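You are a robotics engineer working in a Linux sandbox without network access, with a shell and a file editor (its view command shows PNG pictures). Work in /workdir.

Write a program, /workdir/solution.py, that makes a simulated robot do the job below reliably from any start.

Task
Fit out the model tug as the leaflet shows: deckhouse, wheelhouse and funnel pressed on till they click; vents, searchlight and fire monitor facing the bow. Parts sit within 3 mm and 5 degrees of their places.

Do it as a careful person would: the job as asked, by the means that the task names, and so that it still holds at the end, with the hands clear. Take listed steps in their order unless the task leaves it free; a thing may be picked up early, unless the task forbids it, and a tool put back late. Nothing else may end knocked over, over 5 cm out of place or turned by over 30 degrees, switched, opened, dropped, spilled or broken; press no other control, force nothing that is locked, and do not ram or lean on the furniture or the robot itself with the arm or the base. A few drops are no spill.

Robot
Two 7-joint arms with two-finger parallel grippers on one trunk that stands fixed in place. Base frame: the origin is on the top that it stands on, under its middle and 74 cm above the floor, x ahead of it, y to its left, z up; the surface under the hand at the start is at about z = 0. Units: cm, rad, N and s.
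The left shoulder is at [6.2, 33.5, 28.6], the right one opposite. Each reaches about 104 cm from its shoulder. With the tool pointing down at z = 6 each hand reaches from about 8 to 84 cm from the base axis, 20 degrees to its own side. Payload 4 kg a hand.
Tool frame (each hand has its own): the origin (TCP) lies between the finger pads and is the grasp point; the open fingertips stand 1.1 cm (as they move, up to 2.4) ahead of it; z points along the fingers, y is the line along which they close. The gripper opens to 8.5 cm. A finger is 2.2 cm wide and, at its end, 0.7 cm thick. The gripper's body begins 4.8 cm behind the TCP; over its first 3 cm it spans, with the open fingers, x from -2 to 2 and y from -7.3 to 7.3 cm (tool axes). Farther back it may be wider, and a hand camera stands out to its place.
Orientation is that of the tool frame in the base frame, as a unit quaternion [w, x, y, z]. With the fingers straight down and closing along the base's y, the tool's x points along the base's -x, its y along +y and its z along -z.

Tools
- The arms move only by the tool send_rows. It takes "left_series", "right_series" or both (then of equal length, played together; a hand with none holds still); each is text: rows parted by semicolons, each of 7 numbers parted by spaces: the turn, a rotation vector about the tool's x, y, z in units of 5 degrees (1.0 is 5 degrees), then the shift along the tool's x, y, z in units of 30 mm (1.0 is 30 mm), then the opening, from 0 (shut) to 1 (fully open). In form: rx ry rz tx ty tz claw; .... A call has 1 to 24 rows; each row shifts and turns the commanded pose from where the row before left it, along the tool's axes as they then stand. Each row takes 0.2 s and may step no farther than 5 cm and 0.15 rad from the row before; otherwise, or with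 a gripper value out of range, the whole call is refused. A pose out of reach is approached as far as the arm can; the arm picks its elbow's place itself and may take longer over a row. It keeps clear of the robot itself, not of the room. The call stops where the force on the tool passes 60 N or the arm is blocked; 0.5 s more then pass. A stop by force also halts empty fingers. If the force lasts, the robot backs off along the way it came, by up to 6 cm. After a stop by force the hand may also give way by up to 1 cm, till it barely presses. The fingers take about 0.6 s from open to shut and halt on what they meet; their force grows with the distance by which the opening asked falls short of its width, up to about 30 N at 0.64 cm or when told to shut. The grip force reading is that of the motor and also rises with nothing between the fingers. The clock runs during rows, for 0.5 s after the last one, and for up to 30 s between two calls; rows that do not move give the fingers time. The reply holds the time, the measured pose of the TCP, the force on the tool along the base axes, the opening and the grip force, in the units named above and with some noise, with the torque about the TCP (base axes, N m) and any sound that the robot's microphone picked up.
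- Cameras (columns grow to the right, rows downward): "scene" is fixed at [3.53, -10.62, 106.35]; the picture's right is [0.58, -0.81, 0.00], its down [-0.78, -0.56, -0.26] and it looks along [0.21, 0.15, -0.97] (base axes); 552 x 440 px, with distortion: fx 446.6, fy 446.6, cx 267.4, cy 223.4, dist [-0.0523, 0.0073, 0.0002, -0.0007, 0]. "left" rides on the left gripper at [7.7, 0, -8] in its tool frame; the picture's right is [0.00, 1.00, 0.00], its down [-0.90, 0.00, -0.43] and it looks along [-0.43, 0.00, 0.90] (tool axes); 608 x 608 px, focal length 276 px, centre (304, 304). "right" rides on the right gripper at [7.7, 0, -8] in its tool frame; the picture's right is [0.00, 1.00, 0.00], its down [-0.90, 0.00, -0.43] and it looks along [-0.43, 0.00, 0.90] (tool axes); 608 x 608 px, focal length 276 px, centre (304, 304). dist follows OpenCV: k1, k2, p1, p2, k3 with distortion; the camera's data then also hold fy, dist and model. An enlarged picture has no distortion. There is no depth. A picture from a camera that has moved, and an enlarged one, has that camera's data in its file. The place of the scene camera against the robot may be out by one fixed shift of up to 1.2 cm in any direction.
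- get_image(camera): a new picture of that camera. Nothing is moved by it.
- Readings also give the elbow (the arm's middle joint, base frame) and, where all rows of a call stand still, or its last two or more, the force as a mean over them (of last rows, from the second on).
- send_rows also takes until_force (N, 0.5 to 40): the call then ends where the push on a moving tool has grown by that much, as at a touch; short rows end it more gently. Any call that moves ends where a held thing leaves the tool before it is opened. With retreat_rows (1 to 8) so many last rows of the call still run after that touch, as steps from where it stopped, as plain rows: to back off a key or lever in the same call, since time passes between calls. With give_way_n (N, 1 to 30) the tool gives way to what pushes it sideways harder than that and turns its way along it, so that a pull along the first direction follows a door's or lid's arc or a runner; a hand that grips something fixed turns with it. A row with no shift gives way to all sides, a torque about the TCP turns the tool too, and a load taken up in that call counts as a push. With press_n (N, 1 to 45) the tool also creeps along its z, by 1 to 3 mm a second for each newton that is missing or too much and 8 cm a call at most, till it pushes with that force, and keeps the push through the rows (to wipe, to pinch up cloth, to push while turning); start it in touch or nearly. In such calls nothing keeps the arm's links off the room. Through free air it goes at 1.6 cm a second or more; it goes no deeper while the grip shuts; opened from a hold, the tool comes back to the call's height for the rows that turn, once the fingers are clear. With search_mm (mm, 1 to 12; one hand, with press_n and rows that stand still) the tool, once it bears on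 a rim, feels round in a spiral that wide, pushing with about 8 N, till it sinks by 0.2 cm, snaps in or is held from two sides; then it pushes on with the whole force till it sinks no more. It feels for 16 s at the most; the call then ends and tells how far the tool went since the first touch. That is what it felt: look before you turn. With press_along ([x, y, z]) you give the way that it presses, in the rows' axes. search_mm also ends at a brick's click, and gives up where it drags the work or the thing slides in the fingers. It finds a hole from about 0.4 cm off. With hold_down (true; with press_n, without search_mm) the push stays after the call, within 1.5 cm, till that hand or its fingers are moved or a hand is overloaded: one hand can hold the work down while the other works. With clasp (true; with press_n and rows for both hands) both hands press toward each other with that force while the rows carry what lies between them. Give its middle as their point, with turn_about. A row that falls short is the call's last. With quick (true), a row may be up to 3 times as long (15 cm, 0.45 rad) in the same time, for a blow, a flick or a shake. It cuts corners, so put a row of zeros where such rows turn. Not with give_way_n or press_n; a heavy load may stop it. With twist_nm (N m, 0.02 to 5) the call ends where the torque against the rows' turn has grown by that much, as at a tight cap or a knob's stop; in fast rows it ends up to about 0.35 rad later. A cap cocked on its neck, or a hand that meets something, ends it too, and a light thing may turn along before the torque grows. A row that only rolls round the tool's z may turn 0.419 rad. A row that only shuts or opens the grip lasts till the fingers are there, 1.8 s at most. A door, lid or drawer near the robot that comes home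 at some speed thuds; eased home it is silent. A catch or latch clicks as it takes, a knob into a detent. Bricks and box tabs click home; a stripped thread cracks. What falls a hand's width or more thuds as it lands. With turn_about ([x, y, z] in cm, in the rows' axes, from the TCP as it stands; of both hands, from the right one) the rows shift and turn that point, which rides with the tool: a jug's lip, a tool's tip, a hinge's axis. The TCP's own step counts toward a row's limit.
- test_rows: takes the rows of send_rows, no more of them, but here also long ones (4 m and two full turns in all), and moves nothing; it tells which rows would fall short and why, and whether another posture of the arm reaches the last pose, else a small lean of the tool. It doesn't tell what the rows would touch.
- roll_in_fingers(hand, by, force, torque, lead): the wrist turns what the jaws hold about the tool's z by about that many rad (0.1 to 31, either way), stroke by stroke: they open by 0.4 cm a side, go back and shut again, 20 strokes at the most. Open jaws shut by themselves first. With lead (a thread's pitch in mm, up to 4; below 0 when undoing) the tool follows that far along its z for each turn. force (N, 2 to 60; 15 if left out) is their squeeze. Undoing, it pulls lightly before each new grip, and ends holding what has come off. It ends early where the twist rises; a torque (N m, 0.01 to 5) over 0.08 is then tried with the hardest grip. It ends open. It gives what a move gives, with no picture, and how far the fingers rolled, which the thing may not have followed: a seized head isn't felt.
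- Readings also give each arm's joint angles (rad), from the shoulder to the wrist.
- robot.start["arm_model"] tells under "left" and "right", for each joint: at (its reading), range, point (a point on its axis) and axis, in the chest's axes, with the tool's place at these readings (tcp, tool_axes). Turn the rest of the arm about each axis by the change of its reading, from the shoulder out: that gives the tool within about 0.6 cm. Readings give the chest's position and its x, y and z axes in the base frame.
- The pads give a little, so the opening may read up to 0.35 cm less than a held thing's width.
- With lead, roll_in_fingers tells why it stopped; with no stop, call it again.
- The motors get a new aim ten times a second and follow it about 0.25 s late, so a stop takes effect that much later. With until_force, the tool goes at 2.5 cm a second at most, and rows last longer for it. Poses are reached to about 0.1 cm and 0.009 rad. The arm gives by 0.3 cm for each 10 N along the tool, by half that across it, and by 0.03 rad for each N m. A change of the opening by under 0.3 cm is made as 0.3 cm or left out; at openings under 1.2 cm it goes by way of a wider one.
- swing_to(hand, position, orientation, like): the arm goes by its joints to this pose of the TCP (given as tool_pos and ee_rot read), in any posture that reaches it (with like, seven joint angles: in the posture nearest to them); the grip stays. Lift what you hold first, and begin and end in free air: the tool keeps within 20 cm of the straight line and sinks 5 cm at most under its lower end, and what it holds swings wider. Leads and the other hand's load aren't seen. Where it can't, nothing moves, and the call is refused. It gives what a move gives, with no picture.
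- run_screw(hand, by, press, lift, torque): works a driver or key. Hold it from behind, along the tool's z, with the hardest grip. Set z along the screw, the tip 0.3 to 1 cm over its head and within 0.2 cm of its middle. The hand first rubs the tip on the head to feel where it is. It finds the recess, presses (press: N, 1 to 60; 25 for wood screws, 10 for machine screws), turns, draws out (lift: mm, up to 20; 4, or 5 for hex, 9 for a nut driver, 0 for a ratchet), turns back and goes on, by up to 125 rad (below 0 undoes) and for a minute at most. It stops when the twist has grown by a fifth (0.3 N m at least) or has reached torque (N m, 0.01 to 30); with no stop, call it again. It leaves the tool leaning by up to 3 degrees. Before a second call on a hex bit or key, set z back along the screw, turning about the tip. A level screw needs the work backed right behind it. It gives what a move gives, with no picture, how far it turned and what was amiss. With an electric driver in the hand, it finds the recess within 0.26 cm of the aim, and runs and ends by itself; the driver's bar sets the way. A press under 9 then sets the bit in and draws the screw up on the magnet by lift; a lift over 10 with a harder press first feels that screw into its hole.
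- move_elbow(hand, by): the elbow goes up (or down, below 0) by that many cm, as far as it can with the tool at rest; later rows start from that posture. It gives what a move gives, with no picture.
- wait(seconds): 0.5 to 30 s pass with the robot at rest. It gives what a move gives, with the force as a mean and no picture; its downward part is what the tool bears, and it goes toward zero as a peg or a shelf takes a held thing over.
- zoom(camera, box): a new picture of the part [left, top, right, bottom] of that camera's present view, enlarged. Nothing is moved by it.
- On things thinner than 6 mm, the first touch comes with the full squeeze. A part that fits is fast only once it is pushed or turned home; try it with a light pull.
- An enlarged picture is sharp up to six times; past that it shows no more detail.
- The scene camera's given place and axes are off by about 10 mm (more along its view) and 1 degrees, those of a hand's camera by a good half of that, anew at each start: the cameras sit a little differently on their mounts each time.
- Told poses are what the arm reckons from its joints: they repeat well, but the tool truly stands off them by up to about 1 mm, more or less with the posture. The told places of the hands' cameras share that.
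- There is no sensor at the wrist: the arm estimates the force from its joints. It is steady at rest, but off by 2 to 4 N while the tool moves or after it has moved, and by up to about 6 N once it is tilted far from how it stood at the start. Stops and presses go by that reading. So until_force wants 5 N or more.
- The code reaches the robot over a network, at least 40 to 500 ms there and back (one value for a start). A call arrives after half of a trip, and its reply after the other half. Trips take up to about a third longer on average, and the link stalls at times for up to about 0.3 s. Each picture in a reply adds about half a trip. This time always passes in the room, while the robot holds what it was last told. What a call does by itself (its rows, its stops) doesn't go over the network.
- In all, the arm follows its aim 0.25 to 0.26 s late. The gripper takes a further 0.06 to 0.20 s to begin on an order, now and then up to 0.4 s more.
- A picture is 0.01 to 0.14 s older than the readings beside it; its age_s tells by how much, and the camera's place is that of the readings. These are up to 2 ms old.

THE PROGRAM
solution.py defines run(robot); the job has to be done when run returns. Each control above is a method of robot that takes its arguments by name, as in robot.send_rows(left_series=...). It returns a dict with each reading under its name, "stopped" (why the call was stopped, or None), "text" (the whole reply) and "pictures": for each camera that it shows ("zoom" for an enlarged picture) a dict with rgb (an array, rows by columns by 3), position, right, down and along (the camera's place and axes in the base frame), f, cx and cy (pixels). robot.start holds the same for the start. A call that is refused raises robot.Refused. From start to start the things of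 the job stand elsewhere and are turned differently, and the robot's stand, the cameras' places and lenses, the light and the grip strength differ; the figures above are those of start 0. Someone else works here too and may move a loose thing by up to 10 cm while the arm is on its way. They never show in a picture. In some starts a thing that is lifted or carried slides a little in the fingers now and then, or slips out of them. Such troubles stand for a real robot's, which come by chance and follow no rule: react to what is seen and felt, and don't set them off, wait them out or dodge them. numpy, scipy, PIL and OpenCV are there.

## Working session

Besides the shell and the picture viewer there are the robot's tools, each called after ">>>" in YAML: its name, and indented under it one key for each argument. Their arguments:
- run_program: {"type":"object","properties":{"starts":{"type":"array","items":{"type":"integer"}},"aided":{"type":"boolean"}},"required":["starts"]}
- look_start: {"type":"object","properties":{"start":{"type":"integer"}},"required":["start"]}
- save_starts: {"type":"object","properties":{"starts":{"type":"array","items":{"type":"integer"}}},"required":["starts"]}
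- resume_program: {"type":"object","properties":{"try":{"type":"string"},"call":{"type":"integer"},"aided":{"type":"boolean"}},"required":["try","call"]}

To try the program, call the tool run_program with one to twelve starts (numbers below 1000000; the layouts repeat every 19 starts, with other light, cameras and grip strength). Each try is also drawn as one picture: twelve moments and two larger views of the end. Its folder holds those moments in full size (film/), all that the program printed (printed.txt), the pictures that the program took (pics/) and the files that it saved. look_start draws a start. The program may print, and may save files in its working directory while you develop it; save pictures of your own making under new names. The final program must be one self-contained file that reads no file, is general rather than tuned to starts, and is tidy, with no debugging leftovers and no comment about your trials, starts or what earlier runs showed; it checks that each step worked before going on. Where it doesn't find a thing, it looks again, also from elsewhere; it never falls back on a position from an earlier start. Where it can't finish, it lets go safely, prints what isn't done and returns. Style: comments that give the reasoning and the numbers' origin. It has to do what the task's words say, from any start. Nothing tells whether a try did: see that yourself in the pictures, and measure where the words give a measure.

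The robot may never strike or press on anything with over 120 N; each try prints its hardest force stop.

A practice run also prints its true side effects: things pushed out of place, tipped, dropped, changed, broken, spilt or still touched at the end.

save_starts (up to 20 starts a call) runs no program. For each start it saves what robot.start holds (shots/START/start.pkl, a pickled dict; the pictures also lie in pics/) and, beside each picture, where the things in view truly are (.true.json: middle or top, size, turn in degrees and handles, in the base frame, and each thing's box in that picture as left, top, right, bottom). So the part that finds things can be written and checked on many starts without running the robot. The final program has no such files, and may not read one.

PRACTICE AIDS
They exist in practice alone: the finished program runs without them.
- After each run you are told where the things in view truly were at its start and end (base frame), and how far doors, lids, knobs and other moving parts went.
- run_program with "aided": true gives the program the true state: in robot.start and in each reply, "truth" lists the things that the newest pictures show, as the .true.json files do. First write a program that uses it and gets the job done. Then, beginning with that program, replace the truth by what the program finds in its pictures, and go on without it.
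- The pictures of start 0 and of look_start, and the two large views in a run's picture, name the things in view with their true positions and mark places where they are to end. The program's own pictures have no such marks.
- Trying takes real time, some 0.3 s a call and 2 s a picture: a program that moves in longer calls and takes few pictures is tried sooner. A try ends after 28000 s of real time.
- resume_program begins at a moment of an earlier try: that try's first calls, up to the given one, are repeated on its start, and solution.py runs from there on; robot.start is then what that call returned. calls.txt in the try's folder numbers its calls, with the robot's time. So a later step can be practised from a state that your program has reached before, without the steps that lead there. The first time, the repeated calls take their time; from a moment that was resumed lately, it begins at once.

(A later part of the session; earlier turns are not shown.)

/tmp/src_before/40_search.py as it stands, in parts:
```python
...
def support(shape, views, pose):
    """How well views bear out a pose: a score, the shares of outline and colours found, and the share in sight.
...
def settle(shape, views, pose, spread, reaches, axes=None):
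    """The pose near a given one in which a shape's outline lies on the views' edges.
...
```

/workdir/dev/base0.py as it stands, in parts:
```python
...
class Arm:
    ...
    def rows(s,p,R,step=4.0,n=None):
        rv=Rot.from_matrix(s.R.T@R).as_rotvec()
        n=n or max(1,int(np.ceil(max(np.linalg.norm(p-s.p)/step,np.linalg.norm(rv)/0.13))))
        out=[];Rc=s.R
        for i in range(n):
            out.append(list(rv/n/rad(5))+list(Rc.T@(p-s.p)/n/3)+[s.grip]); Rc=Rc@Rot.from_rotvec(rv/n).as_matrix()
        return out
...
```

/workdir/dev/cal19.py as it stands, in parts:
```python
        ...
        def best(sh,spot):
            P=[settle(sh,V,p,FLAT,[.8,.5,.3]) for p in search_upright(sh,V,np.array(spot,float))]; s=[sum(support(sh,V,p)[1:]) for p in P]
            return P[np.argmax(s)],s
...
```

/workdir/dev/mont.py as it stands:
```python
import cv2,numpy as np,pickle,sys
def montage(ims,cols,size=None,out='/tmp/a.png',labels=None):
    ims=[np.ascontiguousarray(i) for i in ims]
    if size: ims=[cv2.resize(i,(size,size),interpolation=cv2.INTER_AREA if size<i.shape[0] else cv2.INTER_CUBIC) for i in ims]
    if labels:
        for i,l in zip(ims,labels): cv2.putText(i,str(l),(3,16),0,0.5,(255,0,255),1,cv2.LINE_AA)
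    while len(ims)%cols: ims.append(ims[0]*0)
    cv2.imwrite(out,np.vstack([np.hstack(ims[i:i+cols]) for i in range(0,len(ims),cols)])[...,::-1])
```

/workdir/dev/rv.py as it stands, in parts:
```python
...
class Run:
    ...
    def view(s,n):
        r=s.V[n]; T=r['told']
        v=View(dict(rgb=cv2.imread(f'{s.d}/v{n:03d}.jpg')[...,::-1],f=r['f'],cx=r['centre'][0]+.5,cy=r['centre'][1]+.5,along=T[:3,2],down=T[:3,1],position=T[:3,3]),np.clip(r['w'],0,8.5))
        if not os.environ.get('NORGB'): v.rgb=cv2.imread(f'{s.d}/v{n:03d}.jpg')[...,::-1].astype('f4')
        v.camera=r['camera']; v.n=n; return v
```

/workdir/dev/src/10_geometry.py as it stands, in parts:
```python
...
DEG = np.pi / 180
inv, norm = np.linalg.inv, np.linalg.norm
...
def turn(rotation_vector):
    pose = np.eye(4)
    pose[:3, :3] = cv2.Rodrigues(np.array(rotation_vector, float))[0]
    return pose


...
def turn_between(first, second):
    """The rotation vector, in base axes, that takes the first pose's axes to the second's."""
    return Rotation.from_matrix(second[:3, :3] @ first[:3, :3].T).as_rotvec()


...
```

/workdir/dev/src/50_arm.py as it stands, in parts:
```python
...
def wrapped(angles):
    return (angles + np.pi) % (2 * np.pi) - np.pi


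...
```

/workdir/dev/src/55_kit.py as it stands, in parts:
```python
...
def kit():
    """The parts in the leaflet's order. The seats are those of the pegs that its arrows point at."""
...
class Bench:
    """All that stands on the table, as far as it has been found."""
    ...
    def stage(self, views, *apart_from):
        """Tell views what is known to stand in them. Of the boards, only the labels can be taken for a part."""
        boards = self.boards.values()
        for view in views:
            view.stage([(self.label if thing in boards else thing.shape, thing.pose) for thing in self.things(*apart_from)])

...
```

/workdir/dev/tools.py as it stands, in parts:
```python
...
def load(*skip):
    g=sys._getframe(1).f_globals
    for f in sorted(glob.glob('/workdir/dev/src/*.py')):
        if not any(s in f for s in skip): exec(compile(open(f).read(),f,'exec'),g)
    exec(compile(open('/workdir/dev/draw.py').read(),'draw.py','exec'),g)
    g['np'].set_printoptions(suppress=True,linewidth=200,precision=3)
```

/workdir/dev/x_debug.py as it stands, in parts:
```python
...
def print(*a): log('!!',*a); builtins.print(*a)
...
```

```bash
cd /workdir/dev; cat src/30_view.py src/40_search.py | head -420
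```

```text
# ---------------------------------------------------------------- pictures

# Lightness and two colour differences. The latter weigh more, since shadows hardly change them.
OPPONENT = np.array([[0.33, 0.34, 0.33], [0.8, -0.8, 0], [0.35, 0.35, -0.7]], np.float32)
STEPS = 64  # to a grey level: pictures are kept as short integers, to save memory
SHARPEST = 0.9  # the least blur, in pixels
FAINT = 0.045  # a step of this share of the lightness counts as half an edge; the cameras' grain is about 0.01


class View:
    """A picture of a hand camera, with what is known to stand in it."""

    def __init__(self, picture, opening):
        rgb = np.asarray(picture["rgb"], np.float32)
        self.size = np.array(rgb.shape[1::-1])
        self.lightness = np.percentile(rgb[::8, ::8].mean(2), 75)
        self._smooth = {SHARPEST: cv2.GaussianBlur(cv2.transform(rgb, OPPONENT * STEPS).astype(np.int16), (0, 0), SHARPEST)}
        self.f = picture["f"]
        # The told centre counts from the picture's corner, an array from its first pixel's middle.
        self.centre = np.array([picture["cx"], picture["cy"]]) - 0.5
        along = unit(np.array(picture["along"], float))
        right = unit(np.cross(picture["down"], along))
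        self.told = frame(right, np.cross(along, right), along, picture["position"])
        self.camera = self.told
        self.hand = (gripper(round(opening, 1), whole=False), self.told @ inv(MOUNT))
        self.stage([])

    def stage(self, things):
        """Name the things, each a shape and its pose, that may hide others."""
        self.screens = [self.hand] + things
        self._covered = None

    def covered(self):
        """A mask of the pixels that the staged things account for."""
        if self._covered is None:
            self._covered = np.zeros(self.size[::-1], np.uint8)
            for shape, pose in self.screens:
                for solid in shape.solids:
                    seen = apply(inv(self.camera) @ pose, solid)
                    if seen[:, 2].max() > 1:
                        cv2.fillConvexPoly(self._covered, cv2.convexHull(self.pixels(seen).astype(np.int32)), 1)
            self._covered[[0, -1]] = self._covered[:, [0, -1]] = 1
            self._covered = cv2.dilate(self._covered, np.ones((7, 7), np.uint8))
        return self._covered

    def pixels(self, points):
        """Columns and rows of points that are given in the camera's frame."""
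        return self.centre + self.f * points[..., :2] / np.maximum(points[..., 2:], 0.5)

    def project(self, points):
        return self.pixels(apply(inv(self.camera), points))

    def shows(self, points, apart_from=None):
        """Which points of the base frame are in the picture and behind none of its screens."""
        pixels = self.project(points)
        shown = ((pixels > 3) & (pixels < self.size - 4)).all(1)
        for shape, pose in self.screens:
            if shape is not apart_from and shown.any():
                back = inv(pose)
                shown[shown] = ~shape.hides(apply(back, points[shown]), apply(back, self.camera[:3, 3]), -0.06)
        return shown

    def sample(self, pixels, blur=SHARPEST):
        """The opponent channels at rows of pixels."""
        if blur not in self._smooth:
            self._smooth[blur] = cv2.GaussianBlur(self._smooth[SHARPEST], (0, 0), np.sqrt(blur ** 2 - SHARPEST ** 2))
        return sample(self._smooth[blur], pixels) / np.float32(STEPS)

    def slopes(self, pixels, first, second, blur):
        """The slopes along two directions, as the heights of steps that would cause them, and the lightness."""
        a, b, c, d = (self.sample(pixels + i * first + j * second, blur) for i, j in grid((0.9, -0.9), (0.9, -0.9)))
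        scale = step_width(blur) / 3.6
        return scale * norm(a + b - c - d, axis=2), scale * norm(a - b + c - d, axis=2), (a + b + c + d)[..., 0] / 4

    @cached_property
    def edges(self):
        """The picture's edge pixels, their directions and their strengths from 0 to 1."""
        smooth = self._smooth[SHARPEST]
        by_column, by_row = (cv2.Sobel(smooth, -1, *way, scale=step_width(SHARPEST) / STEPS) for way in ((1, 0), (0, 1)))
        rows, columns = np.nonzero(cv2.Canny(by_column, by_row, 30, 50, L2gradient=True))
        doubled = (((by_column[rows, columns] + 1j * by_row[rows, columns]) / 8) ** 2).sum(1)
        contrast = np.abs(doubled) / (FAINT * (smooth[rows, columns, 0] / STEPS + 20)) ** 2
        along = np.angle(-doubled) / 2
        return np.column_stack([columns, rows]), np.column_stack([np.cos(along), np.sin(along)]), contrast / (1 + contrast)

    def has_colour(self, pixels, colours):
        """How well, from 0 to 1, rows of pixels agree with colours."""
        light, redness, yellowness = np.moveaxis(self.sample(pixels) / np.float32(self.lightness), -1, 0)
        redness, yellowness, light = redness / 0.8 / (light + 0.1), yellowness / 0.7 / (light + 0.1), light + 0.01
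        red, yellow, tolerance, darkest, lightest = np.moveaxis(np.array(list(COLOURS.values()), np.float32)[colours], -1, 0)
        off = ((redness - red) ** 2 + (yellowness - yellow) ** 2) / tolerance ** 2
        return 1 / (1 + off ** 3 + (darkest / light) ** 6 + (light / lightest) ** 6)


def step_width(blur):
    """A step's height over its steepest slope, after a blur and the camera's own of about one pixel."""
    return float(np.hypot(blur, 1) * np.sqrt(2 * np.pi))


def sample(image, pixels):
    return cv2.remap(image, pixels.astype(np.float32), None, cv2.INTER_LINEAR, borderMode=cv2.BORDER_REPLICATE)


class EdgeMatch:
    """The edges that a picture has across a shape's outline, within a reach (cm) of it."""

    def __init__(self, shape, view, in_camera, reach, count=300):
        points, tangents, length = shape.outline(inv(in_camera)[:3, 3], count)
        shown = view.shows(apply(view.camera @ in_camera, points), shape)
        self.view, self.points = view, points[shown]
        self.share = shown.sum() / max(len(shown), 1)
        self.length = length * self.share
        if not self.length:
            return
        seen = apply(in_camera, self.points)
        self.origins = view.pixels(seen)
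        along = unit(view.pixels(seen + 0.01 * tangents[shown] @ in_camera[:3, :3].T) - self.origins)
        self.normals = along[:, ::-1] * [1, -1]
        self.scale = view.f / max(np.median(seen[:, 2]), 1)  # pixels in a cm
        self.reach = max(reach * self.scale, 4)
        blur = min((SHARPEST, 2, 3.5), key=lambda b: abs(b - self.reach / 12))
        steps = np.linspace(-self.reach, self.reach, 2 * int(np.clip(1.5 * self.reach / blur, 8, 30)) + 1)
        lines = self.origins[:, None] + steps[:, None] * self.normals[:, None]
        across, lengthwise, light = view.slopes(lines, self.normals[:, None], along[:, None], blur)
        before, here, after = across[:, :-2], across[:, 1:-1], across[:, 2:]
        # An edge counts where it runs the outline's way.
        contrast = (np.maximum(across ** 2 - 5 * lengthwise ** 2, 0) / (FAINT * (light + 20)) ** 2)[:, 1:-1]
        strength = contrast / (1 + contrast) * ((here > before) & (here >= after))
        strength *= np.sqrt(here / (across.max(1, keepdims=True) + 1e-6))
        places = steps[1:-1] + (steps[1] - steps[0]) * (after - before) / np.maximum(2 * (2 * here - before - after), 1e-6)
        best = np.argsort(-strength, axis=1)[:, :3]
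        self.strengths = np.take_along_axis(strength, best, 1)
        self.places = np.take_along_axis(places, best, 1) * (self.strengths > 0)

    def offsets(self, in_camera):
        """How far, in pixels, the outline's points have gone along their normals in another pose."""
        return ((self.view.pixels(apply(in_camera, self.points)) - self.origins) * self.normals).sum(1)

    def pull(self, offsets, width):
        """For each point: the way to the edges within about a width (pixels), and how much is there."""
        gaps = self.places - offsets[:, None]
        weights = self.strengths * np.exp(-0.5 * (gaps / width) ** 2)
        return (weights * gaps).sum(1) / (weights.sum(1) + 1e-9), weights.sum(1)


def fit(pairs, place, spread, reaches, count=300):
    """Find the numbers x that lay shapes' outlines on the pictures' edges.

    pairs lists (shape, view); place(x) gives each shape's pose in its view's camera; spread
    tells how far each number is expected to be from 0. The search narrows through reaches (cm).
    """
    spread = np.asarray(spread, float)
    x = np.zeros(len(spread))
    for reach in reaches:
        poses = place(x)
        tried = [place(x + 1e-4 * step) for step in np.eye(len(x))]
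        matches = []
        for i, (shape, view) in enumerate(pairs):
            match = EdgeMatch(shape, view, poses[i], reach, count)
            if match.length:
                matches.append((match, np.column_stack([match.offsets(t[i]) for t in tried]) / 1e-4))
        change = np.zeros(len(x))
        for narrowing in (0.6, 0.5, 0.4, 0.3, 0.25, 0.2):
            normal, right = np.diag(spread ** -2), -(x + change) / spread ** 2
            for match, slopes in matches:
                gaps, found = match.pull(slopes @ change, narrowing * match.reach)
                # Neighbouring points err together: a whole outline counts as 100 measurements.
                weights = found / (found + 0.3) * 100 / count / (narrowing * match.reach) ** 2
                normal = normal + slopes.T @ (slopes * weights[:, None])
                right = right + slopes.T @ (weights * gaps)
            change += np.linalg.solve(normal, right)
        x = x + change
    return x


# ---------------------------------------------------------------- finding things
# Views are redrawn as a camera at the same place would see them looking straight down. In such a
# chart a thing that slides over the table keeps its look, so one template serves for many places.

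EDGE_WAYS = 8
Evidence = namedtuple("Evidence", "score outline colours shown")


def from_above(rays, tangents):
    """For rays from the camera: how far they run per cm down, and which way their tangents lie in a chart."""
    runs = rays[..., :2] / np.maximum(-rays[..., 2:], 0.2 * norm(rays, axis=-1, keepdims=True))
    along = tangents[..., :2] + runs * tangents[..., 2:]
    return runs, np.arctan2(along[..., 1], along[..., 0]) / np.pi * EDGE_WAYS


def chart(view, corner, size, step, colours):
    """Layers, from 0 to 1, for edges of each direction and for some colours; and which cells are not covered.

    The cell (i, j) is where rays run by (corner + (i, j)) * step per cm down.
    """
    axes = view.camera[:3, :3]
    pixels, along, strengths = view.edges
    runs, ways = from_above((pixels - view.centre) / view.f @ axes.T[:2] + axes.T[2], along @ axes.T[:2])
    cells = np.round(runs / step).astype(int) - corner
    inside = ((cells >= 0) & (cells < size)).all(1) & (view.covered()[pixels[:, 1], pixels[:, 0]] == 0)
    cells, ways, strengths = cells[inside], ways[inside], strengths[inside]
    layers = np.zeros((EDGE_WAYS + len(colours), *size), np.float32)
    for way in np.round(ways) + [[-1], [0], [1]]:
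        np.maximum.at(layers, (way.astype(int) % EDGE_WAYS, *cells.T), strengths * np.clip(1.5 - abs(way - ways), 0, 1))

    rays = np.pad((grid(range(3 * size[0]), range(3 * size[1])) / 3 - 1 / 3 + corner) * step, ((0, 0), (0, 1)), constant_values=-1)
    pixels = view.pixels(10 * rays @ axes).reshape(3 * size[0], 3 * size[1], 2)
    for layer, agreement in zip(layers[EDGE_WAYS:], view.has_colour(pixels, colours[:, None, None])):
        layer[:] = cv2.dilate(agreement, None)[1::3, 1::3]
    return layers, sample(view.covered(), pixels[1::3, 1::3]) == 0


def slide(shape, views, poses, cell, span):
    """Each pose slid over the table, by up to span cells, to where it suits the views best; and its score."""
    turns, centres = poses[:, :3, :3].astype(np.float32), poses[:, :3, :3] @ shape.centre + poses[:, :3, 3]
    colours = np.unique(shape.skin_colours[shape.skin_colours >= 0])
    scores = 0
    for view in views:
        eye = view.camera[:3, 3]
        templates = shape.templates[(((eye - centres)[:, None] @ turns)[:, 0] @ VIEWPOINTS.T).argmax(1)]
        rays = templates[..., :3] @ turns.swapaxes(1, 2) + (poses[:, None, :3, 3] - eye).astype(np.float32)
        runs, ways = from_above(rays, templates[..., 3:6] @ turns.swapaxes(1, 2))
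        layer = np.where(templates[..., 6] < 0, np.round(ways).astype(int) % EDGE_WAYS,
                         EDGE_WAYS + np.searchsorted(colours, templates[..., 6]))
        step = cell / np.average(-rays[..., 2], weights=templates[..., 7])
        cells = np.round(runs / step).astype(int).reshape(-1, 2).T
        corner = cells.min(1)
        layers, free = chart(view, corner - span, cells.max(1) - corner + 2 * span + 1, step, colours)
        layers = np.array([np.maximum(one, 0.55 * cv2.dilate(one, None)) for one in layers])
        # What is found all around is no evidence: edges in a clutter, or white on a grey table.
        layers[:EDGE_WAYS] -= 0.25 + 0.4 * layers[:EDGE_WAYS].mean(0)
        layers[EDGE_WAYS:] -= np.maximum(layers[EDGE_WAYS:].mean((1, 2), keepdims=True), 0.6)
        windows = sliding_window_view(layers * free, (2 * span + 1,) * 2, axis=(1, 2))
        used, columns = np.unique(np.ravel_multi_index((layer.ravel(), *(cells - corner[:, None])), windows.shape[:3]),
                                  return_inverse=True)
        weights = csr_matrix((templates[..., 7].ravel(), columns, np.arange(len(poses) + 1) * layer.shape[1]))
        scores = scores + weights @ windows[np.unravel_index(used, windows.shape[:3])].reshape(len(used), -1)
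    poses = poses.copy()
    poses[:, :2, 3] += cell * grid(*[range(-span, span + 1)] * 2)[scores.argmax(1)]
    return poses, scores.max(1) / len(views)


def likely_spots(shape, views, middle, reach, count):
    """The places within a reach of the middle where the views show most edges and most of the shape's colours."""
    cell = 0.4
    span = int(reach / cell)
    colours, shares = np.unique(shape.skin_colours[shape.skin_colours >= 0], return_counts=True)
    blur, evidence = 0.45 * shape.radius / cell, 0
    for view in views:
        eye = view.camera[:3, 3]
        layers, free = chart(view, np.round((middle - eye)[:2] / cell).astype(int) - span, [2 * span + 1] * 2,
                             cell / (eye - middle)[2], colours)
        near = np.array([cv2.GaussianBlur(one * free, (0, 0), blur) for one in layers])
        around = np.array([cv2.GaussianBlur(one, (0, 0), 2 * blur) for one in layers[EDGE_WAYS:]])
        # A part has edges of all directions, where a board's side has one; and its colours stand out.
        evidence += np.sqrt(np.median(near[:EDGE_WAYS], axis=0)
                            + 0.4 * np.average((near[EDGE_WAYS:] - around).clip(0), axis=0, weights=shares))
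    places = middle + np.pad(cell * grid(*[range(-span, span + 1)] * 2), ((0, 0), (0, 1)))
    evidence, spots = evidence.ravel(), []
    for _ in range(count):
        spots.append(places[evidence.argmax()])
        evidence[norm(places - spots[-1], axis=1) < 0.6 * shape.radius + 1.3] = -1
    return spots


def resting(shape, turns, spot, levels):
    """Poses with these turns that have their centre over a spot and their lowest point on each of the levels."""
    poses = np.tile(np.eye(4), (len(levels), len(turns), 1, 1))
    poses[..., :3, :3] = turns
    poses[..., :2, 3] = spot[:2] - (turns @ shape.centre)[:, :2]
    poses[..., 2, 3] = np.array(levels)[:, None] - (turns[:, 2] @ shape.corners.T).min(1)
    return poses.reshape(-1, 4, 4)


def distinct(shape, poses, scores, apart, count):
    """The best poses, leaving out those whose points lie within a distance of a better one's."""
    marks = (shape.centre + 0.7 * shape.radius * np.eye(3)) @ poses[:, :3, :3].swapaxes(1, 2) + poses[:, None, :3, 3]
    scores, best = scores.copy(), []
    while len(best) < count and scores.max() > -9:
        best.append(scores.argmax())
        scores[norm(marks - marks[best[-1]], axis=2).max(1) < apart] = -9
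    return poses[best]


def headings(count):
    return Rotation.from_rotvec(np.outer(np.arange(count) * 2 * np.pi / count, Z)).as_matrix()


ANY_TURN = np.vstack([headings(16) @ tip_onto(up, Z)[:3, :3] for up in [Z, *directions(70)]])
SMALL_TURNS = np.vstack([np.zeros(3), directions(14)])


def over_ground(shape, poses, ground):
    """How far a shape floats in each of some poses; below 0 it has sunk in.

    ground lists the things, each with the level of its top, that it may lie on besides the table.
    """
    points = shape.corners[::len(shape.corners) // 24 + 1] @ poses[:, :3, :3].swapaxes(1, 2) + poses[:, None, :3, 3]
    gaps = points[..., 2].min(1)
    for thing, _ in ground:
        distances = thing.shape.distance(apply(inv(thing.pose), points.reshape(-1, 3)))
        gaps = np.minimum(gaps, distances.reshape(len(poses), -1).min(1))
    return gaps


def search(shape, views, spots, ground, count):
    """The likeliest few poses of a loose part that lies anyhow near one of the spots, from coarse to fine."""
    levels = sorted({0, *(level for _, level in ground)})

    def attempt(poses, cell, span):
        poses, scores = slide(shape, views, poses, cell, span)
        return poses, scores - 0.3 * np.maximum(np.abs(over_ground(shape, poses, ground)) - cell - 0.2, 0)

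    coarse = [attempt(resting(shape, ANY_TURN, spot, levels), shape.radius / 8, 7) for spot in spots]
    coarse.sort(key=lambda found: -found[1].max())
    fine = []
    for poses, scores in coarse[:3]:
        cell = shape.radius / 8
        if scores.max() > coarse[0][1].max() - 0.2:
            for swing, kept in ((0.2, 40), (0.12, 24), (0.07, 12)):
                best = distinct(shape, poses, scores, max(2 * cell, 0.2 * shape.radius), kept)
                cell = max(0.6 * cell, 0.06)
                turns = Rotation.from_rotvec(swing * SMALL_TURNS).as_matrix()
                poses, scores = attempt(np.vstack([resting(shape, turns @ pose[:3, :3], apply(pose, shape.centre), levels)
                                                   for pose in best]), cell, 2)
            fine.append((poses, scores))
    return distinct(shape, *map(np.concatenate, zip(*fine)), 0.4 * shape.radius, count)


def search_upright(shape, views, spot):
    """The likeliest pose, each way round, of a big thing that stands on the table within 15 cm of a spot."""
    level = [shape.corners[:, 2].min()]
    coarse, coarse_scores = slide(shape, views, resting(shape, headings(120), spot, level), 0.9, 17)
    alike = coarse[:, :3, 0] @ coarse[coarse_scores.argmax(), :3, 0]
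    found = []
    for chosen in (alike > -0.9, alike <= -0.9):
        poses, scores = coarse[chosen], coarse_scores[chosen]
        for cell, swing, kept in ((0.55, 1.5 * DEG, 16), (0.35, 0.8 * DEG, 6)):
            turns = Rotation.from_rotvec(np.outer(swing * np.arange(-2, 3), Z)).as_matrix()
            poses = np.vstack([resting(shape, turns @ pose[:3, :3], apply(pose, shape.centre), level)
                               for pose in distinct(shape, poses, scores, 5 * cell, kept)])
            poses, scores = slide(shape, views, poses, cell, 5)
        found.append(poses[scores.argmax()])
    return found


def support(shape, views, pose):
    """How well views bear out a pose: a score, the shares of outline and colours found, and the share in sight.

    Any straight edge suits one side of a part, so the outline's best side in each view is left out.
    """
    lengths, areas, in_sight = np.full(2, 1e-9), np.full(2, 1e-9), 0
    for view in views:
        match = EdgeMatch(shape, view, inv(view.camera) @ pose, 0.15)
        in_sight += match.share / len(views)
        if match.length:
            found = np.minimum(match.pull(np.zeros(len(match.points)), max(0.05 * match.scale, 1.3))[1], 1)
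            outward = match.normals * np.sign(((match.origins - match.origins.mean(0)) * match.normals).sum(1, keepdims=True))
            sides = outward @ outward.T > np.cos(25 * DEG)
            rest = ~sides[(sides @ found).argmax()]
            lengths += match.length * np.array([(found * rest).mean(), rest.mean()])
        points, colours, area = shape.face(apply(inv(pose), view.camera[:3, 3]), 300)
        shown = view.shows(apply(pose, points), shape)
        if shown.any():
            agreement = view.has_colour(view.project(apply(pose, points[shown]))[None], colours[shown])
            areas += area * shown.mean() * np.array([agreement.mean(), 1])
    score = (lengths @ [1, -0.2] + areas @ [1, -0.95] * 2) / len(views)
    return Evidence(score, lengths[0] / (lengths[1] + 1e-3), areas[0] / (areas[1] + 1e-3), in_sight)


def convincing(evidence, outline=0.45):
    """From near by, a thing in its true pose shows over half of its outline and colours; a chance match a third."""
    return evidence.outline > outline and evidence.colours > 0.35


def likeliest(shape, views, poses):
    return max(((pose, support(shape, views, pose)) for pose in poses), key=lambda pair: pair[1],
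               default=(None, Evidence(0, 0, 0, 0)))


def settle(shape, views, pose, spread, reaches, axes=None):
    """The pose near a given one in which a shape's outline lies on the views' edges.

    The spread is along the shape's own axes or those of another pose.
    """
    pivot = frame(*(pose if axes is None else axes)[:3, :3].T, apply(pose, shape.centre))
    within = inv(pivot) @ pose

    def place(x):
        return [inv(view.camera) @ nudged(pivot, x) @ within for view in views]

    return nudged(pivot, fit([(shape, view) for view in views], place, spread, reaches)) @ within


def settle_level(shape, views, pose, slack, swing, reaches):
    """The same for a thing that can only have slid and turned on the table."""
    return settle(shape, views, pose, [slack, slack, 1e-3, 1e-4, 1e-4, swing], reaches, np.eye(4))


def calibrate(views, things, guess, reaches):
    """How a hand's camera sits on its mount, from views of things that stand flat on the table; and their poses.

    The arm's told poses are a little off too: the hand may lean in all views, and each has a hair of its own.
    """
    def unpack(x):
        moves, hairs = x[8:8 + 3 * len(things)].reshape(-1, 3), x[8 + 3 * len(things):].reshape(-1, 2)
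        error, lean = nudged(guess, x), turn((*x[6:8], 0))
        poses = [pose @ shift((a, b, 0)) @ turn(Z * c) for (_, pose), (a, b, c) in zip(things, moves)]
        cameras = [about(view.hand[1][:3, 3], lean) @ view.told @ error @ shift((*hair, 0)) for view, hair in zip(views, hairs)]
        return error, poses, cameras

    def place(x):
        _, poses, cameras = unpack(x)
        return [inv(camera) @ pose for camera in cameras for pose in poses]

    spread = [0.8, 0.8, 1] + [DEG] * 3 + [0.3 * DEG] * 2 + [0.5, 0.5, 2 * DEG] * len(things) + [0.04] * 2 * len(views)
    error, poses, cameras = unpack(fit([(shape, view) for view in views for shape, _ in things], place, spread, reaches, 600))
    for view, camera in zip(views, cameras):
        view.camera = camera
    return error, poses
```

```bash
cd /workdir/dev; cat rv.py; echo ----; cat y1.py; echo ----; cat p1.py; echo ----; cat tools.py | head -60
```

```text
import glob,pickle,sys,os
exec('\n'.join(open(f).read() for f in sorted(glob.glob('/workdir/dev/src/*.py'))))
exec(open('/workdir/dev/draw.py').read())
from mont import montage
np.set_printoptions(suppress=True,linewidth=220,precision=2)
class Run:
    def __init__(s,d):
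        s.d=d if '/' in d else '/workdir/runs/'+d; s.R=pickle.load(open(s.d+'/rec.pkl','rb'))
        s.V={r['n']:r for r in s.R if r['kind']=='view'}; s.F=[r for r in s.R if r['kind']=='fit']
    def view(s,n):
        r=s.V[n]; T=r['told']
        v=View(dict(rgb=cv2.imread(f'{s.d}/v{n:03d}.jpg')[...,::-1],f=r['f'],cx=r['centre'][0]+.5,cy=r['centre'][1]+.5,along=T[:3,2],down=T[:3,1],position=T[:3,3]),np.clip(r['w'],0,8.5))
        if not os.environ.get('NORGB'): v.rgb=cv2.imread(f'{s.d}/v{n:03d}.jpg')[...,::-1].astype('f4')
        v.camera=r['camera']; v.n=n; return v
----
import pickle,sys
for r in sys.argv[1:]:
    R=pickle.load(open(f'/workdir/runs/{r}/rec.pkl','rb')); last=None; print(r)
    for v in R:
        if v['kind']=='view' and 'roof' in v['fitted']:
            g=lambda n:[t for k,L in v['truth'].items() if n in k for t in L][0]
            h=g('tug hull')['yaw']
            s=' '.join(f"{n} {(g(n)['yaw']-h+180)%360-180:.1f}" for n in('brown wheel','roof','monitor'))
            if s!=last: print('  ',v['n'],v['call'],v['by'],len(v['fitted']),s)
            last=s
----
from sv import *
C=pickle.load(open('cal19.pkl','rb')); F=pickle.load(open('furn.pkl','rb'))
class R: start=pickle.load(open(glob.glob('/workdir/shots/*/start.pkl')[0],'rb'))
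Arm.reaches=lambda s,p:True
arms={s:Arm(R,s) for s in ('left','right')}
b=Bench()
def setup(k):
    b.hull.pose=C[k,'left'][1]; b.leaflet.pose=F[k,'left','leaf']; b.basket.pose=F[k,'left','basket']
    for s in arms: b.boards[s].pose=F[k,s,'board']; arms[s].pose=upright_tool((31,25*arms[s].sign,22),0)
    f=pickle.load(open(f'/workdir/data/found{k}.pkl','rb'))
    for p in b.parts:
        i=[i for i,x in enumerate(f) if x[0] in p.name][0]; T=f.pop(i)[2]; p.aboard=None
        c=apply(T,p.shape.centre); Rm=T[:3,:3]
        if angle(T[:3,2],Z)<6*DEG: Rm=(tip_onto(T[:3,2],Z)@T)[:3,:3]
        p.pose=resting(p.shape,Rm[None],c,[0 if apply(T,p.shape.corners)[:,2].min()<.45 else .9])[0]
if __name__=='__main__':
  for k in map(int,sys.argv[1:]):
    setup(k); line=f'{k}: '; t0=time.time()
    for p in b.parts:
        line+=f'{p.name[:5]}'
        for it in range(4):
            arm=arms['left' if p.centre[1]>0 else 'right']; t1=time.time()
            m=plan(b,arm,p); tl=angle(p.pose[:3,2],Z)/DEG
            if tl>5: line+=f'<{tl:.0f}>'
            if m is None: line+=' NONE!!'; break
            ax='xyz'[np.abs(m.grip.tool[:3,1]).argmax()]+'~'*int(np.abs(m.grip.tool[:3,1]).max()<.99)
            line+=f'({ax}{lean(p.pose@m.grip.tool)/DEG:.0f},{lean(m.target@m.grip.tool)/DEG:.0f}'+{1.5:'',.9:'t',.5:'T'}[m.spare]+(f" d{d:.1f}" if (d:=apply(m.target,p.shape.corners)[:,2].min()%.88)>.05 and d<.87 and not m.final else '')+(f' {time.time()-t1:.0f}s' if time.time()-t1>8 else '')+')'
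            p.pose=m.target if m.final else resting(p.shape,m.target[None,:3,:3],apply(m.target,p.shape.centre),[.9*(b.heights(p)[b.cells(m.target[None,:3,3])][0]>.5)])[0]
            if m.final: break
        p.aboard=p.seats[0]; b.move_ship(b.hull.pose); line+=' '
    print(line.replace('0,0)',')'),f'{time.time()-t0:.0f}s',flush=True)
----
import sys,glob,pickle,json,time,os
sys.path.insert(0,'/workdir/dev')
from mont import montage
def load(*skip):
    g=sys._getframe(1).f_globals
    for f in sorted(glob.glob('/workdir/dev/src/*.py')):
        if not any(s in f for s in skip): exec(compile(open(f).read(),f,'exec'),g)
    exec(compile(open('/workdir/dev/draw.py').read(),'draw.py','exec'),g)
    g['np'].set_printoptions(suppress=True,linewidth=200,precision=3)
```

```bash
cd /workdir/dev; cat draw.py | head -30; cat mont.py; cat > f1.py <<'E'
from rv import *
R=Run('023_start293'); b=Bench()
for f in R.F:
    if f['name']=='flagstaff' and f['by'] in('inspect',): print(f['by'],f['views'],np.round(f['ev'],2))
p=b.parts[4]
for f in R.F:
    if f['name']=='flagstaff' and f['by']=='inspect':
        views=[R.view(n) for n in f['views']]; th=R.V[f['views'][0]]['things']
        for t in [b.hull]+b.parts: t.pose=th.get(t.name)
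        b.stage(views,p)
        for a in range(-180,180,15):
            pose=settle(p.shape,views,f['pose']@turn(Z*a*DEG),[0.1,0.1,0.3,DEG,DEG,6*DEG],[0.4,0.2,0.1,0.06])
            print(a,round(turn_between(f['pose'],pose)[2]/DEG),np.round(support(p.shape,views,pose),2))
E
OMP_NUM_THREADS=1 python3 f1.py
```

```text
def overlay(view,items,crop=True,size=400,n=500,gamma=0.8,pad=1.15):
    im=(255*(view.rgb/255)**gamma).astype('u1')
    if crop:
        s,T=items[0]; uv=view.project(apply(T,s.corners)); c=(uv.min(0)+uv.max(0))/2; h=(uv.max(0)-uv.min(0)).max()/2*pad+4
    else: c=np.array([303.5,303.5]); h=304
    k=-size/2/h; M=np.array([[k,0,size/2-k*c[0]],[0,k,size/2-k*c[1]]])
    im=cv2.warpAffine(im,M,(size,size),flags=cv2.INTER_CUBIC)
    for s,T in items:
        if not len(s.edges) or not n: continue
        P=s.outline(apply(inv(T),view.camera[:3,3]),n)[0]; P=apply(T,P); P=P[view.shows(P,s)]
        for u in np.round(view.project(P)*k+M[:,2]).astype(int):
            if 0<=u[0]<size and 0<=u[1]<size: im[u[1],u[0]]=(0,255,255)
    return im
def rectify(view,T,u,v,o,ur,vr,size=470,step=0.5):
    sc=size/max(ur[1]-ur[0],vr[1]-vr[0])
    a=ur[0]+np.arange(size)/sc; b=vr[1]-np.arange(size)/sc
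    P=np.array(o)+a[None,:,None]*np.array(u)+b[:,None,None]*np.array(v)
    im=cv2.remap(view.rgb,view.project(apply(T,P)).astype('f4'),None,cv2.INTER_CUBIC)
    im=(255*(im.clip(0,255)/255)**.7).astype('u1'); g=im.copy()
    for t in np.arange(np.ceil(ur[0]/step),a[-1]/step)*step: x=int(round((t-ur[0])*sc)); g[:,x:x+1]=(0,255,255)
    for t in np.arange(np.ceil(b[-1]/step),vr[1]/step)*step: y=int(round((vr[1]-t)*sc)); g[y:y+1]=(0,255,255)
    im=(im*.7+g*.3).astype('u1')
    for t in np.arange(np.ceil(ur[0]/step/2),a[-1]/step/2)*step*2: cv2.putText(im,f'{t:g}',(int((t-ur[0])*sc)+1,size-3),0,.4,(255,255,0),1,cv2.LINE_AA)
    for t in np.arange(np.ceil(b[-1]/step/2),vr[1]/step/2)*step*2: cv2.putText(im,f'{t:g}',(1,int((vr[1]-t)*sc)-1),0,.4,(255,255,0),1,cv2.LINE_AA)
    return im
import cv2,numpy as np,pickle,sys
def montage(ims,cols,size=None,out='/tmp/a.png',labels=None):
    ims=[np.ascontiguousarray(i) for i in ims]
    if size: ims=[cv2.resize(i,(size,size),interpolation=cv2.INTER_AREA if size<i.shape[0] else cv2.INTER_CUBIC) for i in ims]
    if labels:
        for i,l in zip(ims,labels): cv2.putText(i,str(l),(3,16),0,0.5,(255,0,255),1,cv2.LINE_AA)
    while len(ims)%cols: ims.append(ims[0]*0)
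    cv2.imwrite(out,np.vstack([np.hstack(ims[i:i+cols]) for i in range(0,len(ims),cols)])[...,::-1])
inspect [91, 92] [2.21 0.47 0.75 1.  ]
-180 165 [3.11 0.63 0.68 1.  ]
-165 -170 [2.26 0.49 0.68 1.  ]
-150 -152 [1.76 0.51 0.67 1.  ]
-135 -126 [1.44 0.44 0.63 1.  ]
-120 -112 [1.89 0.47 0.65 1.  ]
-105 -98 [2.6  0.52 0.65 1.  ]
-90 -85 [3.24 0.61 0.63 1.  ]
-75 -73 [2.26 0.57 0.62 1.  ]
-60 -67 [2.74 0.61 0.62 1.  ]
-45 -46 [2.6  0.52 0.62 1.  ]
-30 -34 [1.91 0.46 0.64 1.  ]
-15 -9 [1.96 0.49 0.72 1.  ]
0 -1 [2.14 0.47 0.74 1.  ]
15 20 [3.49 0.63 0.77 1.  ]
30 35 [6.87 0.88 0.9  1.  ]
45 35 [6.86 0.88 0.9  1.  ]
60 49 [2.92 0.51 0.74 1.  ]
75 68 [1.82 0.44 0.7  1.  ]
90 89 [3.16 0.6  0.7  1.  ]
105 105 [2.97 0.57 0.73 1.  ]
120 109 [2.73 0.56 0.71 1.  ]
135 130 [1.16 0.4  0.7  1.  ]
150 155 [1.93 0.47 0.67 1.  ]
165 164 [2.91 0.54 0.68 1.  ]
```

```bash
cd /workdir/dev; cat > f2.py <<'E'
import os; os.environ['NORGB']='1'
from rv import *
b=Bench(); out=[]
for d in sys.argv[2:]:
  R=Run(d)
  for f in R.F:
    p=[p for p in b.parts if p.name==f['name']]
    if f['by']=='inspect' and p[0].rolls and len(p[0].seats)<3:
        p=p[0]; views=[R.view(n) for n in f['views']]; V=R.V[f['views'][0]]; th=V['things']
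        for t in [b.hull]+b.parts: t.pose=th.get(t.name)
        b.stage(views,p); n=len(p.seats); rows=[]
        for a in range(0,360//n,20):
            pose=settle(p.shape,views,p.pose@turn(Z*a*DEG),[0.1,0.1,0.3,DEG,DEG,6*DEG],[0.4,0.2,0.1,0.06])
            rows.append((wrapped(n*turn_between(p.pose,pose)[2])/DEG/n,*support(p.shape,views,pose)))
        tr=min([t for k,L in R.V[f['views'][1]]['truth'].items() if p.name.split()[-1] in k for t in L],key=lambda t:norm(p.centre-t['centre']))
        ty=wrapped(n*(tr['yaw']*DEG-np.arctan2(p.pose[1,0],p.pose[0,0])))/n/DEG
        out.append((d,p.name,f['views'],ty,np.array(rows)))
pickle.dump(out,open(sys.argv[1],'wb'))
E
export OMP_NUM_THREADS=1; time (python3 f2.py /tmp/f2a.pkl $(cd ../runs; ls -d 021* 023_start28[012]) & python3 f2.py /tmp/f2b.pkl $(cd ../runs; ls -d 022* 023_start28[34] 023_start293); wait)
python3 - <<'E'
import pickle,numpy as np
np.set_printoptions(suppress=True,linewidth=220,precision=2)
O=pickle.load(open('/tmp/f2a.pkl','rb'))+pickle.load(open('/tmp/f2b.pkl','rb'))
for name in sorted({o[1] for o in O}):
    L=[]
    for d,n,v,ty,r in O:
        if n==name:
            far=r[abs(r[:,0])>8]; best=far[far[:,1].argmax()]; al=r[r[:,1].argmax()]
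            L.append((best[1]-r[0,1],r[0,2],r[0,3],r[0,0]-ty,al[0]-ty))
            if best[1]>r[0,1]-.1 or abs(al[0]-ty)>2.5: print('  ',d,v,'true',round(ty,1),r[0],al)
    L=np.array(L); print(name,len(L),'margin',np.percentile(L[:,0],[0,50,95]),'outline',np.percentile(L[:,1],[0,5,50]),'col',np.percentile(L[:,2],[0,5,50]),'err',np.percentile(abs(L[:,3]),[50,95]),np.percentile(abs(L[:,4]),[50,95]))
E
```

```text
fire monitor 38 margin [-3.4  -2.69 -1.88] outline [0.78 0.8  0.87] col [0.79 0.81 0.87] err [0.29 0.79] [0.28 0.78]
   023_start283 [164, 165] true 0.3 [-0.2   5.23  0.88  0.88  0.96] [3.22 5.28 0.87 0.89 0.96]
   023_start293 [91, 92] true 33.2 [-2.39  2.04  0.46  0.75  1.  ] [32.81  6.86  0.88  0.9   1.  ]
flagstaff 38 margin [-4.12 -2.91 -0.7 ] outline [0.46 0.81 0.89] col [0.75 0.84 0.9 ] err [0.26 0.58] [0.24 0.58]
mast 32 margin [-9.96 -6.75 -4.78] outline [0.76 0.77 0.82] col [0.82 0.85 0.88] err [0.3  0.63] [0.34 0.76]
port vent 39 margin [-4.82 -2.46 -1.52] outline [0.77 0.79 0.87] col [0.88 0.89 0.96] err [0.37 1.23] [0.37 1.16]
searchlight 36 margin [-3.13 -2.67 -2.15] outline [0.78 0.8  0.87] col [0.77 0.79 0.85] err [0.31 0.78] [0.32 0.76]
starboard vent 38 margin [-4.92 -2.5  -1.29] outline [0.79 0.8  0.86] col [0.86 0.9  0.95] err [0.34 1.23] [0.44 1.42]
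real	1m52.884s
user	3m32.001s
sys	0m0.369s
```

```bash
cd /workdir/dev; export OMP_NUM_THREADS=1; cat p3.py; cat dif.py; (python3 p1.py 0 1 2 3 4 5 6 7 8 > /tmp/p1a & python3 p1.py 9 10 11 12 13 14 15 16 17 18 > /tmp/p1b; wait); cat /tmp/p1a /tmp/p1b | tr ' ' '_' | sed 's/)_\([a-z]\)/) \1/g' | awk '{printf "%s ", substr($1,1,3); for(i=1;i<=NF;i++) if($i ~ /<[6-9][0-9]>|<1[0-9][0-9]>/) printf "%s ",$i; print ""}'; python3 - <<'E'
import sys; sys.path.insert(0,'/workdir/dev')
from rv import *
for p in kit():
    c=p.shape.corners; print(p.name, round(np.arctan2(c[c[:,2]<.01,:2].max(0).min(), p.shape.skin[:,2].mean())/DEG), end='; ')
E
```

```text
from p1 import *
def stable(p,rng):
    H=ConvexHull(p.shape.corners); c=p.shape.skin.mean(0); d=unit(rng.normal(size=3))
    for _ in range(300):
        t=unit(d+.04*rng.normal(size=(30,3))); t=np.vstack([t,d]); d=t[((p.shape.corners-c)@t.T).max(0).argmin()]
    return -d
rng=np.random.default_rng(int(sys.argv[1])); mode=sys.argv[2]; T0=time.time()
while time.time()-T0<float(sys.argv[3]):
    k=rng.integers(19); setup(k); i=rng.integers(13); p=b.parts[i]
    for q in b.parts[:i]: q.aboard=q.seats[0]
    b.move_ship(b.hull.pose)
    for _ in range(200):
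        if mode=='near': loc=np.array([rng.uniform(-16,16),rng.uniform(-9,9),0])
        elif mode=='deck': loc=np.array([rng.uniform(-13,12),rng.uniform(-2.5,2.5),DECK]); loc[2]+=2.4*(i>0 and abs(loc[0]-.4)<5.5)
        c=apply(b.hull.pose,loc) if mode!='any' else p.centre*(1,1,0)+(loc:=np.append(rng.uniform(-8,8,2),0))
        up=stable(p,rng); Rm=(turn(Z*rng.uniform(0,7))@tip_onto(up,Z))[:3,:3]
        lv=c[2] if mode=='deck' else .9*(.5<b.heights(p)[b.cells(c[None])][0]<1)
        p.pose=resting(p.shape,Rm[None],c,[lv])[0]
        if gap(p.shape,shift(.15*Z)@p.pose,b.things(p))>0.02: break
    else: continue
    line=f'{k} {p.name} {loc.round(1)} {up.round(1)}'; t=time.time()
    for it in range(5):
        for arm in sorted(arms.values(),key=lambda a:norm(a.shoulder-p.centre)):
            if m:=plan(b,arm,p): break
        if m is None: line+=' NONE'; break
        line+=f' ({lean(p.pose@m.grip.tool)/DEG:.0f},{lean(m.target@m.grip.tool)/DEG:.0f})'
        if m.final: break
        p.pose=resting(p.shape,m.target[None,:3,:3],apply(m.target,p.shape.centre),[.9*(b.heights(p)[b.cells(m.target[None,:3,3])][0]>.5)])[0]
    else: line+=' LOOP'
    print(line,f'{time.time()-t:.0f}s',flush=True)
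import re,sys
def rd(*f): return {l.split(':')[0]:re.findall(r'(?:deckh|windl|winch|lifeb|flags|port |starb|funne|wheel|roof|fire |searc|mast)(?:<\d+>|\([^)]*\)| NONE!!)*',re.sub(r' \d+s\)',')',l).replace('0,0)',')')) for x in f for l in open(x)}
a,b=rd('/tmp/p1a.txt','/tmp/p1b.txt'),rd('/tmp/p1c.txt','/tmp/p1d.txt')
for k in b:
    for x,y in zip(a[k],b[k]):
        if x!=y: print(k,x,'->',y)
0:_ windl<115>(y24,24)<115>(y40,47)<28>(y0,28)(x) winch<104>(y16,46)<42>(y0,42)(y) 
1:_ funne<92>(x~8,8)<92>(x41,52)(x~) 
2:_ port_<90>(x~48,42)(x) 
3:_ port_<90>(z24,24T)<90>(x49,42)(x) 
4:_ funne<92>(x~24,24)<92>(x~48,44_d0.3)(x) 
5:_ starb<86>(y8,8)<86>(y56,30)(x) funne<90>(z)<90>(y~48,42)(x~) mast<93>(y5,5)<93>(y40,53)(x)__26s 
6:_ 
7:_ searc<89>(x2,2)<89>(x48,41)(x) 
8:_ port_<82>(x~48,34)(x) fire_<91>(x~8,8)<91>(x~48,43_d0.5)(y) 
9:_ 
10: 
11: 
12: lifeb<81>(y8,47)<42>(y8,34)(x0,0_8s) 
13: 
14: 
15: lifeb<80>(y40,40)(x0,0_13s) 
16: 
17: 
18: lifeb<80>(y24,24)<80>(y48,32) port_<90>(x~8,8t)<90>(x~40,50)(x) funne<89>(x32,57t_d0.5)(y~) mast<93>(z32,32)<93>(y56,37)(x)__17s 
deckhouse 57; windlass 49; winch 50; lifeboat 32; flagstaff 12; port vent 20; starboard vent 20; funnel 31; wheelhouse 56; roof 75; fire monitor 27; searchlight 24; mast 9; 
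```

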